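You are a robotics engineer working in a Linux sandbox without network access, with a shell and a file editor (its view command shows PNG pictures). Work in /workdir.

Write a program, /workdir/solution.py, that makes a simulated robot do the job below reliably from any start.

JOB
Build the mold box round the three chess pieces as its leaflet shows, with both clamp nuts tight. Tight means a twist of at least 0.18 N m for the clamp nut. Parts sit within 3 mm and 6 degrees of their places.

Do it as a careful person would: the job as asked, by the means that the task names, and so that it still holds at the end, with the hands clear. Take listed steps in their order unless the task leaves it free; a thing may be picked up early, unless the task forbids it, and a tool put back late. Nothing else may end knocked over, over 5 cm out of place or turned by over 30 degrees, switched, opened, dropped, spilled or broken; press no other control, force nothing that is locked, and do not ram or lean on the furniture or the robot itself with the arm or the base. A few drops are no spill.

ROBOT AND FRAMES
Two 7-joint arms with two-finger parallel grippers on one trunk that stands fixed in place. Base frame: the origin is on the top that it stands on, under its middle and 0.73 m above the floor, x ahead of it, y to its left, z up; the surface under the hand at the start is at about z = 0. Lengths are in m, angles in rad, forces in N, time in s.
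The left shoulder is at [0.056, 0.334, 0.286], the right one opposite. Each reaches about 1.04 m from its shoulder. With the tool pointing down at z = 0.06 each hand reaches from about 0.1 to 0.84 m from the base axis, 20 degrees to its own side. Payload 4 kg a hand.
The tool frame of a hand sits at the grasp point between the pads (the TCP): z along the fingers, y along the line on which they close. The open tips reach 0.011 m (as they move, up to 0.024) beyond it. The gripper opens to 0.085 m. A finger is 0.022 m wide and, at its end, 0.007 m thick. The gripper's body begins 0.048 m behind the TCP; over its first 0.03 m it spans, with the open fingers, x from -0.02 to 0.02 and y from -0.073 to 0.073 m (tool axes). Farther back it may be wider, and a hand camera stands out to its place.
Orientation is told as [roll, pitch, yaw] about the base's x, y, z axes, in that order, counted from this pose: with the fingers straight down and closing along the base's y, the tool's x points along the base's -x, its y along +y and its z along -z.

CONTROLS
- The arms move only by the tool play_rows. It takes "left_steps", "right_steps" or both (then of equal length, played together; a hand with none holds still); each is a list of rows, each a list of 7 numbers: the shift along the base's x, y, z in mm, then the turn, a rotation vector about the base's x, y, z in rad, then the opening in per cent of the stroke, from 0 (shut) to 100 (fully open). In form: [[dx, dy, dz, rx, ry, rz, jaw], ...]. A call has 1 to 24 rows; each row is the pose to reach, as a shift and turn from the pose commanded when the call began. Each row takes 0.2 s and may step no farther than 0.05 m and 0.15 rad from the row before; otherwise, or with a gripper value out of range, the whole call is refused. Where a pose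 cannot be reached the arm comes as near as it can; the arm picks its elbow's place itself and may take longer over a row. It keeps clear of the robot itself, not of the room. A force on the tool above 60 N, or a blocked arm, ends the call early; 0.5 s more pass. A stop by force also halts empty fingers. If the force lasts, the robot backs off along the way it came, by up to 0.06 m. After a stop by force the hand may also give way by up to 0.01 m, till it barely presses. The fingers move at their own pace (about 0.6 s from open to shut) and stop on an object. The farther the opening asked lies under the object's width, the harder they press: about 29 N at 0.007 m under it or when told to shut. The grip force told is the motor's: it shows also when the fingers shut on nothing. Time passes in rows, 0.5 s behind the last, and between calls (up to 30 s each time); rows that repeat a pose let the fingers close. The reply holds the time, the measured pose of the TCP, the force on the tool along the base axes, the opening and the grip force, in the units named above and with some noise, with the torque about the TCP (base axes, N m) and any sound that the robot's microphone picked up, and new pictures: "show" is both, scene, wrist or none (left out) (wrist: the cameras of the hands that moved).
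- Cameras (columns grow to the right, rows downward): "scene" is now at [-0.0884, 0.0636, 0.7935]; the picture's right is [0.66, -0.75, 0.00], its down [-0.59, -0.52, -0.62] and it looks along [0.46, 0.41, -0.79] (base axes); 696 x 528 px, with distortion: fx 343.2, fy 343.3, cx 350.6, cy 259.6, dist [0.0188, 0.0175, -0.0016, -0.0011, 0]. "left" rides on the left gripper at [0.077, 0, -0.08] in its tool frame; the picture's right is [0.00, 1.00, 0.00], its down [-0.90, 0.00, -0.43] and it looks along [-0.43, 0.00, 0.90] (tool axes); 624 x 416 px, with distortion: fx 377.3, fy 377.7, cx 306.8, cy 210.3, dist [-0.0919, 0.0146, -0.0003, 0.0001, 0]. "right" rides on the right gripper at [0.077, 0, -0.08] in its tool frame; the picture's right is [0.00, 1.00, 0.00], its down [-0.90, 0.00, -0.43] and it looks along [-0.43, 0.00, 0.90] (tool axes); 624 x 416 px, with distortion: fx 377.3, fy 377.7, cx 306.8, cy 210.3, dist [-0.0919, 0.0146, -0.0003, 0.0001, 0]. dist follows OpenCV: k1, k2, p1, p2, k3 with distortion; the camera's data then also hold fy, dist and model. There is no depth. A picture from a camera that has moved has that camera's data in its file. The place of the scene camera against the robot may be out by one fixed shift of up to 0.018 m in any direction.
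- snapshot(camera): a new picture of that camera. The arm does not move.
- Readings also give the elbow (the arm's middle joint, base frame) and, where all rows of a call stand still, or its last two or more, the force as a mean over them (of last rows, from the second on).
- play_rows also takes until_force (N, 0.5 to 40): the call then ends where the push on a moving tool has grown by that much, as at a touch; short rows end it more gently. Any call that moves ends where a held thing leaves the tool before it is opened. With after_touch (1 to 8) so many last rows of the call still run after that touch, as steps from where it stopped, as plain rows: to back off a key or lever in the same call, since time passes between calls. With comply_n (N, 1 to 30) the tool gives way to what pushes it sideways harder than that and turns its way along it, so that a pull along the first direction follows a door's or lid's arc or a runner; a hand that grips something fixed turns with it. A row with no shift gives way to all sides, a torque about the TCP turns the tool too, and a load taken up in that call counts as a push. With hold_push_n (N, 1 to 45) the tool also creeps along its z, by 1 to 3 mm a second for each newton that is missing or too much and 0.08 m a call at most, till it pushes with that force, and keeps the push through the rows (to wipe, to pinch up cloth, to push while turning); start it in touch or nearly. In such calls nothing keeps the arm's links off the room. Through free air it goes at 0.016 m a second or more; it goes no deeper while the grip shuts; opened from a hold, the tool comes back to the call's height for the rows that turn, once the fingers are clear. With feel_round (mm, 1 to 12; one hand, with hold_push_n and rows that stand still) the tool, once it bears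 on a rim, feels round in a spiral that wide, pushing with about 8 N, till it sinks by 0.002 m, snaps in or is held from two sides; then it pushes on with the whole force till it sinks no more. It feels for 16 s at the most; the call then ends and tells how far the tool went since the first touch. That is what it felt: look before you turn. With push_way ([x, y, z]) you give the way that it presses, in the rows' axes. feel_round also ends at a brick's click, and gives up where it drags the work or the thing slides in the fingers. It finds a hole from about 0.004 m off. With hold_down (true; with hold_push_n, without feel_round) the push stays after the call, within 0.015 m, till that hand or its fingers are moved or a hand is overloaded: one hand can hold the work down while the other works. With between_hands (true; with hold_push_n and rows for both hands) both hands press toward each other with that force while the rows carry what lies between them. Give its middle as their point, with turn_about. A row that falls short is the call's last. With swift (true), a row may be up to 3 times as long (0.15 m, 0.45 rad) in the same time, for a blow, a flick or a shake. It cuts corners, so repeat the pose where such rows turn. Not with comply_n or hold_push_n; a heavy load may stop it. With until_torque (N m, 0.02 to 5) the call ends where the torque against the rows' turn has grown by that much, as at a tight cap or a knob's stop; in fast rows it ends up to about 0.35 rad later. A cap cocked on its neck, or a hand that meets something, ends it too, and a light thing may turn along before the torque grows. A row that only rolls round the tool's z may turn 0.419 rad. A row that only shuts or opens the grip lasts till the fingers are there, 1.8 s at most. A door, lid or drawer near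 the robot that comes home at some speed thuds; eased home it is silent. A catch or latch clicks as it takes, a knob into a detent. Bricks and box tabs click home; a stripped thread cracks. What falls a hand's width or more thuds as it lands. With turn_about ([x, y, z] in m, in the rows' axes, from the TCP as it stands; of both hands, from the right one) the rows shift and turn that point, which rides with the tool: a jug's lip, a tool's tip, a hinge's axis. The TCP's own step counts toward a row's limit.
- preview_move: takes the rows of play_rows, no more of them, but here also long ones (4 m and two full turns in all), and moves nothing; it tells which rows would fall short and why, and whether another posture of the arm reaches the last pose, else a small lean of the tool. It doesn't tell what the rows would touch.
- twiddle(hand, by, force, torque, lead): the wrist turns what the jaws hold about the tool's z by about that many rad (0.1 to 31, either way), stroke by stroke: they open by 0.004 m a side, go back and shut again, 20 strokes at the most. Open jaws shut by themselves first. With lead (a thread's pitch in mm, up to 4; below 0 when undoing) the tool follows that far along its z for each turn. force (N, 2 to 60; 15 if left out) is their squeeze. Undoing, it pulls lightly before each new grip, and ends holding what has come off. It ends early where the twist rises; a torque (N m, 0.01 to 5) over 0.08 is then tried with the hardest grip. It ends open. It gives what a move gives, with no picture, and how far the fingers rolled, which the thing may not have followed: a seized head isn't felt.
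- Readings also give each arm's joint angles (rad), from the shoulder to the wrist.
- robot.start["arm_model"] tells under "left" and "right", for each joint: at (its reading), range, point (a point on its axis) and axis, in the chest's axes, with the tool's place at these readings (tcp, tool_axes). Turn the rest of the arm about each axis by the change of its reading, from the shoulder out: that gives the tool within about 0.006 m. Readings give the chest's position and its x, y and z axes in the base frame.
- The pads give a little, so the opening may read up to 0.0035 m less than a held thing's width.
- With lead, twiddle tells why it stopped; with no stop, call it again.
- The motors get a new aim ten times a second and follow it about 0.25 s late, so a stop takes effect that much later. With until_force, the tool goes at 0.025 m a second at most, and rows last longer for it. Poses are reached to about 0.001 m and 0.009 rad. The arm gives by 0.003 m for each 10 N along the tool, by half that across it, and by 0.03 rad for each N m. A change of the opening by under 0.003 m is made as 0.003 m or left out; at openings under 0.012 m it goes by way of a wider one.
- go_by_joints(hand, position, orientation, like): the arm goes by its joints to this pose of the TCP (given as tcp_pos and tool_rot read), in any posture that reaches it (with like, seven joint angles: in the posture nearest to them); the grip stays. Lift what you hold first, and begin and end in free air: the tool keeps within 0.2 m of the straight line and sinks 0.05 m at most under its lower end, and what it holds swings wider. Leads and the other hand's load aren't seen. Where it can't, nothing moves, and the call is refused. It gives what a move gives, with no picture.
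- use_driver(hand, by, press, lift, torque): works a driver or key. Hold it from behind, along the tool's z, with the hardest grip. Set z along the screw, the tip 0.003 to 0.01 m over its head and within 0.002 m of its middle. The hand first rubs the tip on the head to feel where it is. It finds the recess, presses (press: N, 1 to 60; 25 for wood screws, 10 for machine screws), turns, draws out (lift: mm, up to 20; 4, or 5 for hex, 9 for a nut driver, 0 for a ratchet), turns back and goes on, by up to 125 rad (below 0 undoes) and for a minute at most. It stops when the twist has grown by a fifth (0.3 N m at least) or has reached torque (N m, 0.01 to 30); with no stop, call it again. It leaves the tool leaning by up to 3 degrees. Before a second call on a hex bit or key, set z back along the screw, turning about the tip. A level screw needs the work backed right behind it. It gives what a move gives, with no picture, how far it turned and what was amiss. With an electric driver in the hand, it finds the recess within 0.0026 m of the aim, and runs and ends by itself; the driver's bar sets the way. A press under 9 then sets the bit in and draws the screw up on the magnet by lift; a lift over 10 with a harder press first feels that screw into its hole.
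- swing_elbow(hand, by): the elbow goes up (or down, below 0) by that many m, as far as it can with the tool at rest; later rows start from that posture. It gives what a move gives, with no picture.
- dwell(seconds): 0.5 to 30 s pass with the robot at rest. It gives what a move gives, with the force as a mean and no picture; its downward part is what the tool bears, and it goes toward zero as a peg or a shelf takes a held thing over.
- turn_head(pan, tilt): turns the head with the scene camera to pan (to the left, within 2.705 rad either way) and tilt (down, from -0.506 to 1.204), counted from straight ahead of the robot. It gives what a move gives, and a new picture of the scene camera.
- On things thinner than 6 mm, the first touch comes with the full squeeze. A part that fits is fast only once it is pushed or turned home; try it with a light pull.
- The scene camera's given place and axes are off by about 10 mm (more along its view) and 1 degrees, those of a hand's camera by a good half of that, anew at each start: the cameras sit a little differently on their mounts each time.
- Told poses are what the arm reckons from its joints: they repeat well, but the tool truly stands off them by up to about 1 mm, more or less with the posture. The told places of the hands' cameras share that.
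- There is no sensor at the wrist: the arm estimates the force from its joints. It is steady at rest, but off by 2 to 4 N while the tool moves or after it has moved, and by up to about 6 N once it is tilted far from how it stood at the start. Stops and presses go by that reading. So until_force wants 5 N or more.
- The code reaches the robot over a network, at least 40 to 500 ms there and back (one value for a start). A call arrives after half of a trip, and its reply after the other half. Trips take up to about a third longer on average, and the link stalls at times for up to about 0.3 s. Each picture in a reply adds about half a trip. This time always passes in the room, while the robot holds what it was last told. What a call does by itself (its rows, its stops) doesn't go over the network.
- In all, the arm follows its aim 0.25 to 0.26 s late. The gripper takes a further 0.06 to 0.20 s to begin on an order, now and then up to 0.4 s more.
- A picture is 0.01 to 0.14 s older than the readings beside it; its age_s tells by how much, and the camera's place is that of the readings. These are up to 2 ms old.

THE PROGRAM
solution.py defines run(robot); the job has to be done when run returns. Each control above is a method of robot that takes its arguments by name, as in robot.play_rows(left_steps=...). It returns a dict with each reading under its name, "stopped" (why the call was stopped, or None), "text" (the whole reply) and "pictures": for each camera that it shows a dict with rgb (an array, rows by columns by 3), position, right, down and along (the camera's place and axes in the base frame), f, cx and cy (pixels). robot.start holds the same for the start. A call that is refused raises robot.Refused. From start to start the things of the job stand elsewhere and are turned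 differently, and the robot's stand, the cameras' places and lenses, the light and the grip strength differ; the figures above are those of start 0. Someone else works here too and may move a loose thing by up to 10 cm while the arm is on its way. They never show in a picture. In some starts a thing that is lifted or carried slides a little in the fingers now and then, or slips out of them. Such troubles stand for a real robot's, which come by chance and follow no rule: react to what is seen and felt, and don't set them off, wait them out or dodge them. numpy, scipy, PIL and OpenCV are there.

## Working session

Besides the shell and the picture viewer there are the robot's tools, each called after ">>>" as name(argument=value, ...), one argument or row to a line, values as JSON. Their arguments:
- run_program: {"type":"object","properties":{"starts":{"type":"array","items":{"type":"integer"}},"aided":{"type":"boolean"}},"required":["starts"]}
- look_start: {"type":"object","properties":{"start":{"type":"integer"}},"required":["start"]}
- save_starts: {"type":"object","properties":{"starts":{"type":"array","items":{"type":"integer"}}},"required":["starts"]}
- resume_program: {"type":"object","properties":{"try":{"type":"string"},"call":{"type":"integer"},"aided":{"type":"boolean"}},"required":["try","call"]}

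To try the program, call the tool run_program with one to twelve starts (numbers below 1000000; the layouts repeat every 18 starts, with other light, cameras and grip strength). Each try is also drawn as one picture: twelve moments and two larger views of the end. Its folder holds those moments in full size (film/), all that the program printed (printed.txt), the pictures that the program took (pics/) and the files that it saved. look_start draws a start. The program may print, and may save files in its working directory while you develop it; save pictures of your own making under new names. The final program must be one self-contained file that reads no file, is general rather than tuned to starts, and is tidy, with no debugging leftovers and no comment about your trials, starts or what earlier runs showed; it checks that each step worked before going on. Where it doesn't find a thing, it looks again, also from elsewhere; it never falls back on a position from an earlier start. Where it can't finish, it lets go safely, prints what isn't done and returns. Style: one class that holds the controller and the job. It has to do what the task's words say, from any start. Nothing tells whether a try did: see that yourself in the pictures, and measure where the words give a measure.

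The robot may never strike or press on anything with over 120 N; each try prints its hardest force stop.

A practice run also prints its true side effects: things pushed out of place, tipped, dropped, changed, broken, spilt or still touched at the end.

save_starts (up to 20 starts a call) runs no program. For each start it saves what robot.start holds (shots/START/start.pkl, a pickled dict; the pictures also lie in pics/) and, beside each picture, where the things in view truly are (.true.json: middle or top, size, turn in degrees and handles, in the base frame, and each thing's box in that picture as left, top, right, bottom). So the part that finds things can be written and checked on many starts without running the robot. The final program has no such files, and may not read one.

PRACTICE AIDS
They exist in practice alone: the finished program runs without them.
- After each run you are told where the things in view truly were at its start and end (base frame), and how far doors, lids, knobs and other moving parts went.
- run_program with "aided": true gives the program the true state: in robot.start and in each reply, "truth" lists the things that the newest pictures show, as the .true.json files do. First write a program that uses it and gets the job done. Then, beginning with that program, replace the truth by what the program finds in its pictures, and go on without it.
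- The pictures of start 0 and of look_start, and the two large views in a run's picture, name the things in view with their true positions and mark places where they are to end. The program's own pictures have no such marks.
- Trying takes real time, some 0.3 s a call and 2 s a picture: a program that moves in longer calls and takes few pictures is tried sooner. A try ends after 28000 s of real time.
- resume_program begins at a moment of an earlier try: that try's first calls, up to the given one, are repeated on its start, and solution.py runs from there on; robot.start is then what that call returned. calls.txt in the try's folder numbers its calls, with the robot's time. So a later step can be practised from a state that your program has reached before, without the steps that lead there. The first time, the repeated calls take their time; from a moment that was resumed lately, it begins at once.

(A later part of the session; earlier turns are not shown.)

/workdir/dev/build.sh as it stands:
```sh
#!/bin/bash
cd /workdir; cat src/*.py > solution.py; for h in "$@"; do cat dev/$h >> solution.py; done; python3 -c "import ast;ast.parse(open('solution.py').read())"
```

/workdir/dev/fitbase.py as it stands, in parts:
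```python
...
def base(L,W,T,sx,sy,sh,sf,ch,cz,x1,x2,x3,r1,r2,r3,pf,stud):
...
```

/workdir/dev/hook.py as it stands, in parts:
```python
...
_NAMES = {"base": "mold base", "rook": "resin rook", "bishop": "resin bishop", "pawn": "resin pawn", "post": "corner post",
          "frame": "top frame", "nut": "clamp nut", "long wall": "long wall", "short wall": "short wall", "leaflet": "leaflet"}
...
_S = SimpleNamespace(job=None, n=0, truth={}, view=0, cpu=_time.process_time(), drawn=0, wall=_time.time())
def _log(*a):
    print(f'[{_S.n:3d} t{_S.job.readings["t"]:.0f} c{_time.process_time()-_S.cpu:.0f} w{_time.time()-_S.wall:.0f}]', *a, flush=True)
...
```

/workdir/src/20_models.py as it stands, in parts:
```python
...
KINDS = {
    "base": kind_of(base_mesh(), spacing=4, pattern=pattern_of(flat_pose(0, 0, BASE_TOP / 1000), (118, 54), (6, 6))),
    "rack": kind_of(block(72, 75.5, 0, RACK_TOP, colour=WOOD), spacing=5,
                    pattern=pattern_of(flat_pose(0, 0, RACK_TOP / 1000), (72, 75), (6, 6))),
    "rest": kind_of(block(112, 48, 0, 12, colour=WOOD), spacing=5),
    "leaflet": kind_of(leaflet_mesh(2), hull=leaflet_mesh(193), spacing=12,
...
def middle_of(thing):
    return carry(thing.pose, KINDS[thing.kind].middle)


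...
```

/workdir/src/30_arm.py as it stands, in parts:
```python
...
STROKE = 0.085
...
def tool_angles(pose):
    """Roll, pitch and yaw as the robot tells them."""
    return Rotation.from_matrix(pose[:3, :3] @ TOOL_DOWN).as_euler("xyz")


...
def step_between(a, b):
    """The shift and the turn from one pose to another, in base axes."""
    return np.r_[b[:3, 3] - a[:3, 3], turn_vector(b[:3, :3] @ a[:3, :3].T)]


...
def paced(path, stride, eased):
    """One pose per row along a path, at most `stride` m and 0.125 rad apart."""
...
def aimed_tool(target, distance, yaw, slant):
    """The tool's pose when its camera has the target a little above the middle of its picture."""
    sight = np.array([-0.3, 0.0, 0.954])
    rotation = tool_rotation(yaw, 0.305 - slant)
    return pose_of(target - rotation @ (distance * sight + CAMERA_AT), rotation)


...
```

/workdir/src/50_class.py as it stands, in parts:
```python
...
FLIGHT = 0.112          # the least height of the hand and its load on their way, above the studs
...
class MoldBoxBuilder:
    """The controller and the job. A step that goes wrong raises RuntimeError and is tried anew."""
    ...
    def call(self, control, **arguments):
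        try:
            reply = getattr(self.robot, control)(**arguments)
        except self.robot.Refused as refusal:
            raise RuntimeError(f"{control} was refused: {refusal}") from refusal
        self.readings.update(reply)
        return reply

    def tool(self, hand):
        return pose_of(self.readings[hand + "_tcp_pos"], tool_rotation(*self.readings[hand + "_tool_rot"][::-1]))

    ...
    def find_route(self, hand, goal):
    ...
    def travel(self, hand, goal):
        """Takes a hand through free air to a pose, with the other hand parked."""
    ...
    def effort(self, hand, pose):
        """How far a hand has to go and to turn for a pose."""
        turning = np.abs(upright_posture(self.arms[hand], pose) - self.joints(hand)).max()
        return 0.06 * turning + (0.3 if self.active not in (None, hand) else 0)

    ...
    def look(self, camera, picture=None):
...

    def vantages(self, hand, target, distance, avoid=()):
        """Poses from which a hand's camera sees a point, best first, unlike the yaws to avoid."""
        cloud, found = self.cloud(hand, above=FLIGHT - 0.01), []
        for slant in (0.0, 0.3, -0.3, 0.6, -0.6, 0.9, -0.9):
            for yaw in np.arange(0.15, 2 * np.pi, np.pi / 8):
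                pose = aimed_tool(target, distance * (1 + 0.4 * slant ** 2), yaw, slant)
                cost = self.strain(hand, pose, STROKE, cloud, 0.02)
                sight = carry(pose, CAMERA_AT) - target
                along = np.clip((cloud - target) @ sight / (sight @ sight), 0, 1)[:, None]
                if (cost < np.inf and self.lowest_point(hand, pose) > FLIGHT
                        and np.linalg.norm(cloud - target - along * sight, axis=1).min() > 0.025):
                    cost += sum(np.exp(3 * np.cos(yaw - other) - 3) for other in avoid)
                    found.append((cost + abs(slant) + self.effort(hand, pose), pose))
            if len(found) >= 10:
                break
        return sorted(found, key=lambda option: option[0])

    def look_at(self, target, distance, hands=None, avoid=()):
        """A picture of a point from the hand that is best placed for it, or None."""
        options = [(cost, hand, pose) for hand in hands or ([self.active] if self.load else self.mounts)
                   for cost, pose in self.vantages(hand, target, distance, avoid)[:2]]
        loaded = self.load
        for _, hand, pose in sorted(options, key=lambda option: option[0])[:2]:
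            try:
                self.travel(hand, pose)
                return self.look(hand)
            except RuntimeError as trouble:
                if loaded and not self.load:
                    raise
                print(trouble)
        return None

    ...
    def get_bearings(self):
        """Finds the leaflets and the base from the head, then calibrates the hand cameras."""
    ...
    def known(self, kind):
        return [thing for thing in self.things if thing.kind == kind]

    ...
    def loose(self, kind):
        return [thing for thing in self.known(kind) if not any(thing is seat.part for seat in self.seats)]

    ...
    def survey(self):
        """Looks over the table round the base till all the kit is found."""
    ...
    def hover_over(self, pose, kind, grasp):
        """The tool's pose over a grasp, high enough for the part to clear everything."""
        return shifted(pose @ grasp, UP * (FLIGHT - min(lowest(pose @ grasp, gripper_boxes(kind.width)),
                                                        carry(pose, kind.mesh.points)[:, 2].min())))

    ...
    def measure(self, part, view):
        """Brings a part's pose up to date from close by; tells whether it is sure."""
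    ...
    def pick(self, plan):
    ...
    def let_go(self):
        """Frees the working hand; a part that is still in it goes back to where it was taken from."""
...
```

View /workdir/v/a.png

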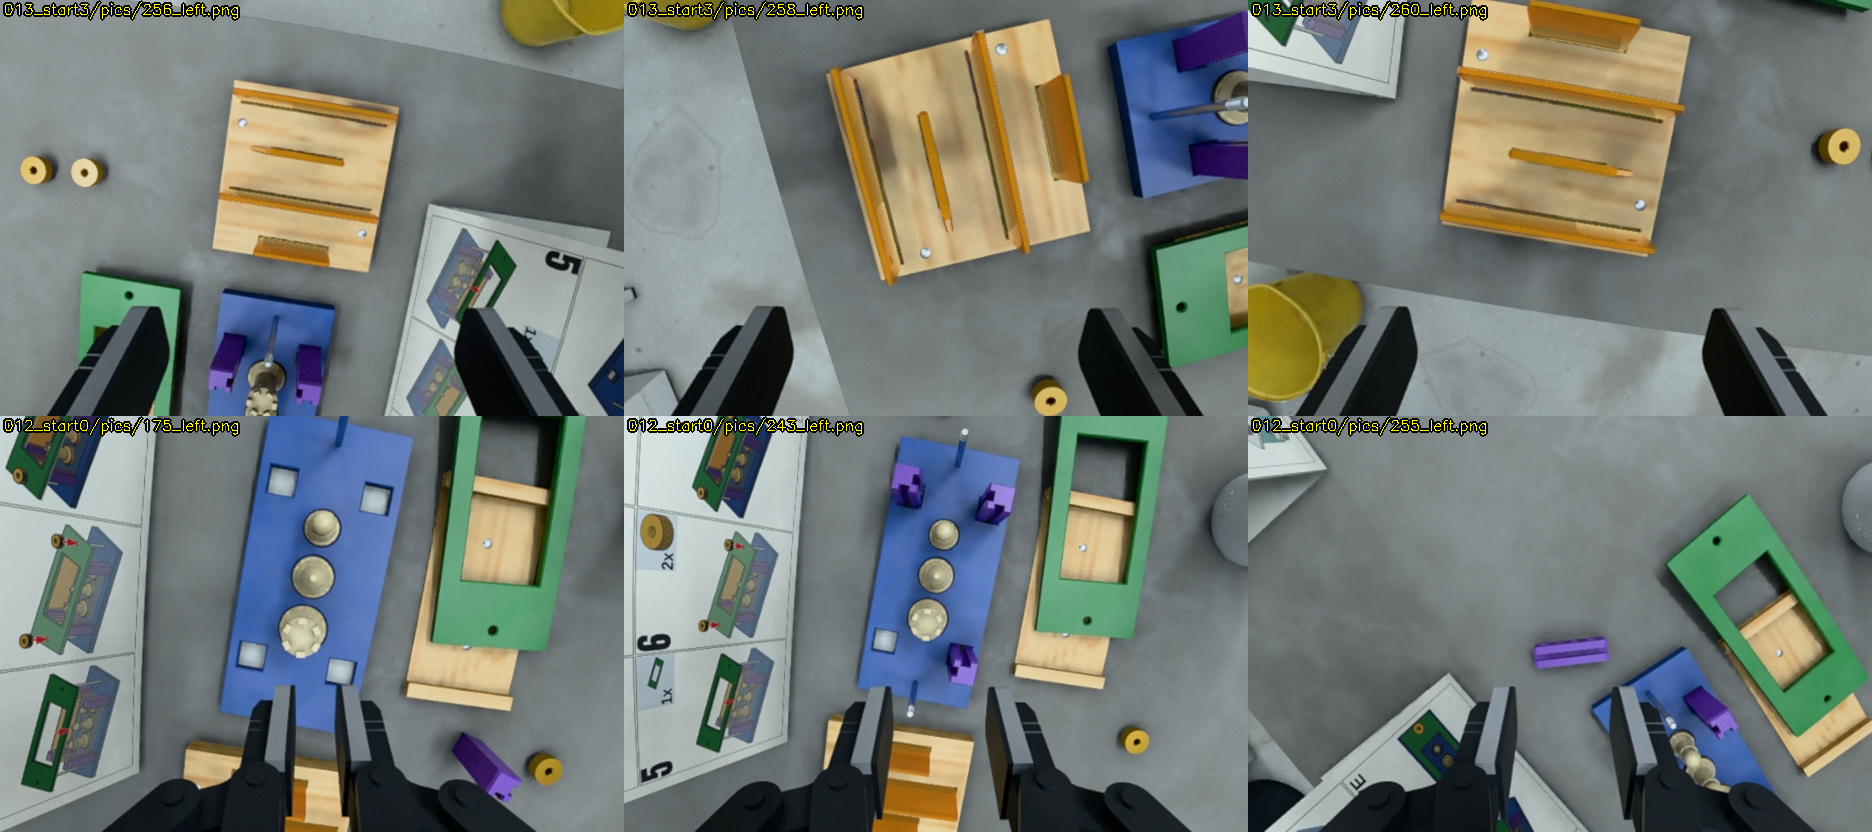

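View /workdir/v/b.png

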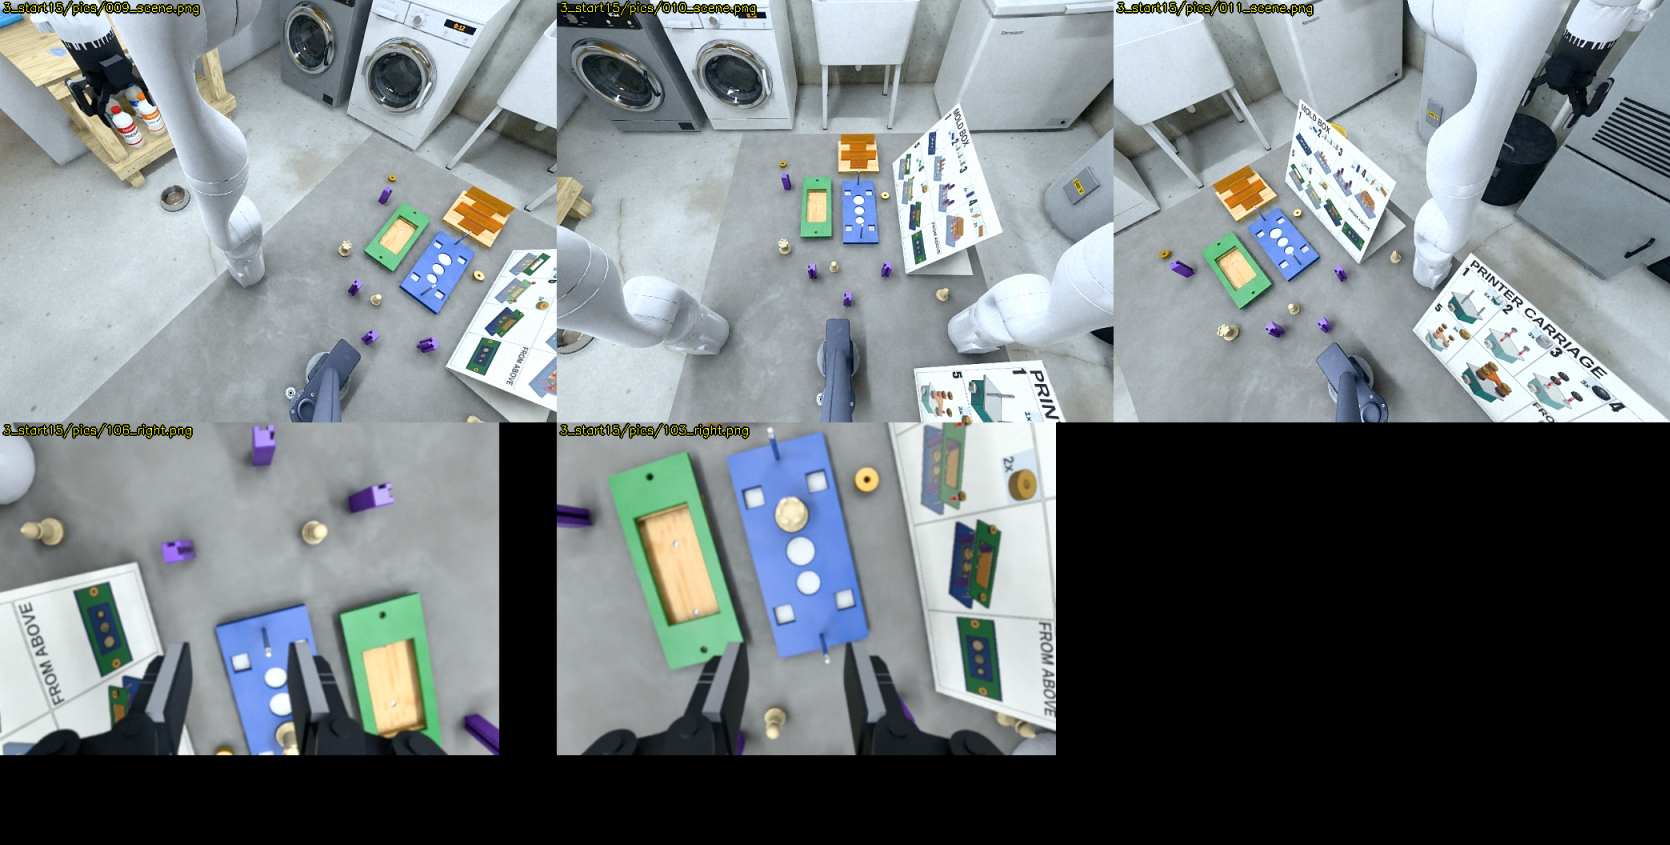

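```bash
cd /workdir && python - <<'E'
p='src/50_class.py'; s=open(p).read()
s=s.replace('''    def vantages(self, hand, target, distance, avoid=()):
        """Poses from which a hand's camera sees a point, best first, unlike the yaws to avoid."""
        cloud, found = self.cloud(hand, above=FLIGHT - 0.01), []
        for slant in (0.0, 0.3, -0.3, 0.6, -0.6, 0.9, -0.9):
            for yaw in np.arange(0.15, 2 * np.pi, np.pi / 8):
                pose = aimed_tool(target, distance * (1 + 0.4 * slant ** 2), yaw, slant)
''','''    def vantages(self, hand, target, distance, avoid, aslant):
        """Poses from which a hand's camera sees a point, best first, unlike the yaws to avoid."""
        cloud, found = self.cloud(hand, above=FLIGHT - 0.01), []
        for slant in sorted((0.0, 0.3, -0.3, 0.6, -0.6, 0.9, -0.9), key=lambda slant: abs(slant - aslant)):
            for yaw in np.arange(0.15, 2 * np.pi, np.pi / 8):
                pose = aimed_tool(target, distance * (1 + 0.4 * slant ** 2), yaw, slant)
''')
s=s.replace("found.append((cost + abs(slant) + self.effort(hand, pose), pose))","found.append((cost + abs(slant - aslant) + self.effort(hand, pose), pose))")
s=s.replace("def look_at(self, target, distance, hands=None, avoid=()):","def look_at(self, target, distance, hands=None, avoid=(), aslant=0.0):")
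s=s.replace("self.vantages(hand, target, distance, avoid)[:2]","self.vantages(hand, target, distance, avoid, aslant)[:2]")
open(p,'w').write(s)
open('dev/drops.py','w').write('''
def _run(self):
    rng = np.random.default_rng(int(1e4 * abs(self.readings["right_moment"][0] + self.readings["left_tcp_pos"][1] + self.readings["left_ft_force"][1])))
    self.get_bearings(); self.survey()
    names = ["short wall", "long wall", "post", "rook", "bishop", "pawn", "nut", "long wall", "short wall", "post"]
    for name in names:
        try:
            if not self.loose(name): continue
            seats = [s for s in self.seats if s.kind == name]
            plan = self.plan(self.loose(name), [(s, self.base.pose @ s.pose) for s in seats])
            if not plan: continue
            hand, part, kind = plan.hand, plan.part, KINDS[name]
            self.jaws[hand] = kind.width + kind.room
            self.travel(hand, self.hover_over(part.pose, kind, plan.grasp))
            if not self.measure(part, self.look(hand)) or part.kind != name: continue
            try:
                self.pick(plan)
                path = self.find_route(hand, self.hover_over(plan.target, kind, plan.grasp))
                rows = paced(path, 0.03, True); k = int(max(1, len(rows) * rng.choice([0.05, 0.15, 0.3, 0.5, 0.8])))
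                steps = [step_between(self.tool(hand), p) * [1000, 1000, 1000, 1, 1, 1] for p in rows[:min(k + 3, 24)]]
                self.call("play_rows", **{hand + "_steps": [[*map(float, s), 0.0 if i < k - 1 else 60.0] for i, s in enumerate(steps)]})
            except RuntimeError as t:
                print(t)
                if "slipped" not in str(t): self.let_go(); continue
            self.load = None; self.jaws[hand] = STROKE
            at = self.tool(hand)[:3, 3] * [1, 1, 0]
            _log("DROP", name, at)
            self.look_at(at, 0.38)
            ts = [t for t in _S.truth if t["name"] == _NAMES[name] and all(np.linalg.norm(middle_of(o) - t["centre"]) > 0.006 for o in self.known(name)) and t["centre"] not in _S.drops]
            _log("   fallen", [(t["centre"], t["yaw"], t["tilt"], t["foot_top_z"]) for t in ts])
            if not ts: continue
            t = min(ts, key=lambda t: np.linalg.norm(t["centre"] - at)); _S.drops.append(t["centre"])
            yaws, first = [], _S.n
            for k in range(3):
                v = self.look_at(np.array(t["centre"]), 0.2, avoid=yaws, aslant=0.6)
                if v is not None: yaws.append(tool_angles(self.tool(v.camera))[2])
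            _pickle.dump(dict(name=name, truth=t, first=first, last=_S.n, at=at), open("drops.pkl", "ab"))
        except RuntimeError as t:
            print(t)
_S.drops = []
MoldBoxBuilder.run = _run
''')
E
dev/build.sh hook.py drops.py && python -c "import solution" && echo ok
```

```text
ok
```

```bash
cd /workdir && tail -45 solution.py | head -12 && ls runs | tail -3
```

```text
        _S.job = MoldBoxBuilder(_Robot(robot))
    try: _S.job.run()
    except Exception: _tb.print_exc(file=__import__("sys").stdout)
    _log("end")

def _run(self):
    rng = np.random.default_rng(int(1e4 * abs(self.readings["right_moment"][0] + self.readings["left_tcp_pos"][1] + self.readings["left_ft_force"][1])))
    self.get_bearings(); self.survey()
    names = ["short wall", "long wall", "post", "rook", "bishop", "pawn", "nut", "long wall", "short wall", "post"]
    for name in names:
        try:
            if not self.loose(name): continue
013_start3
013_start4
013_start5
```

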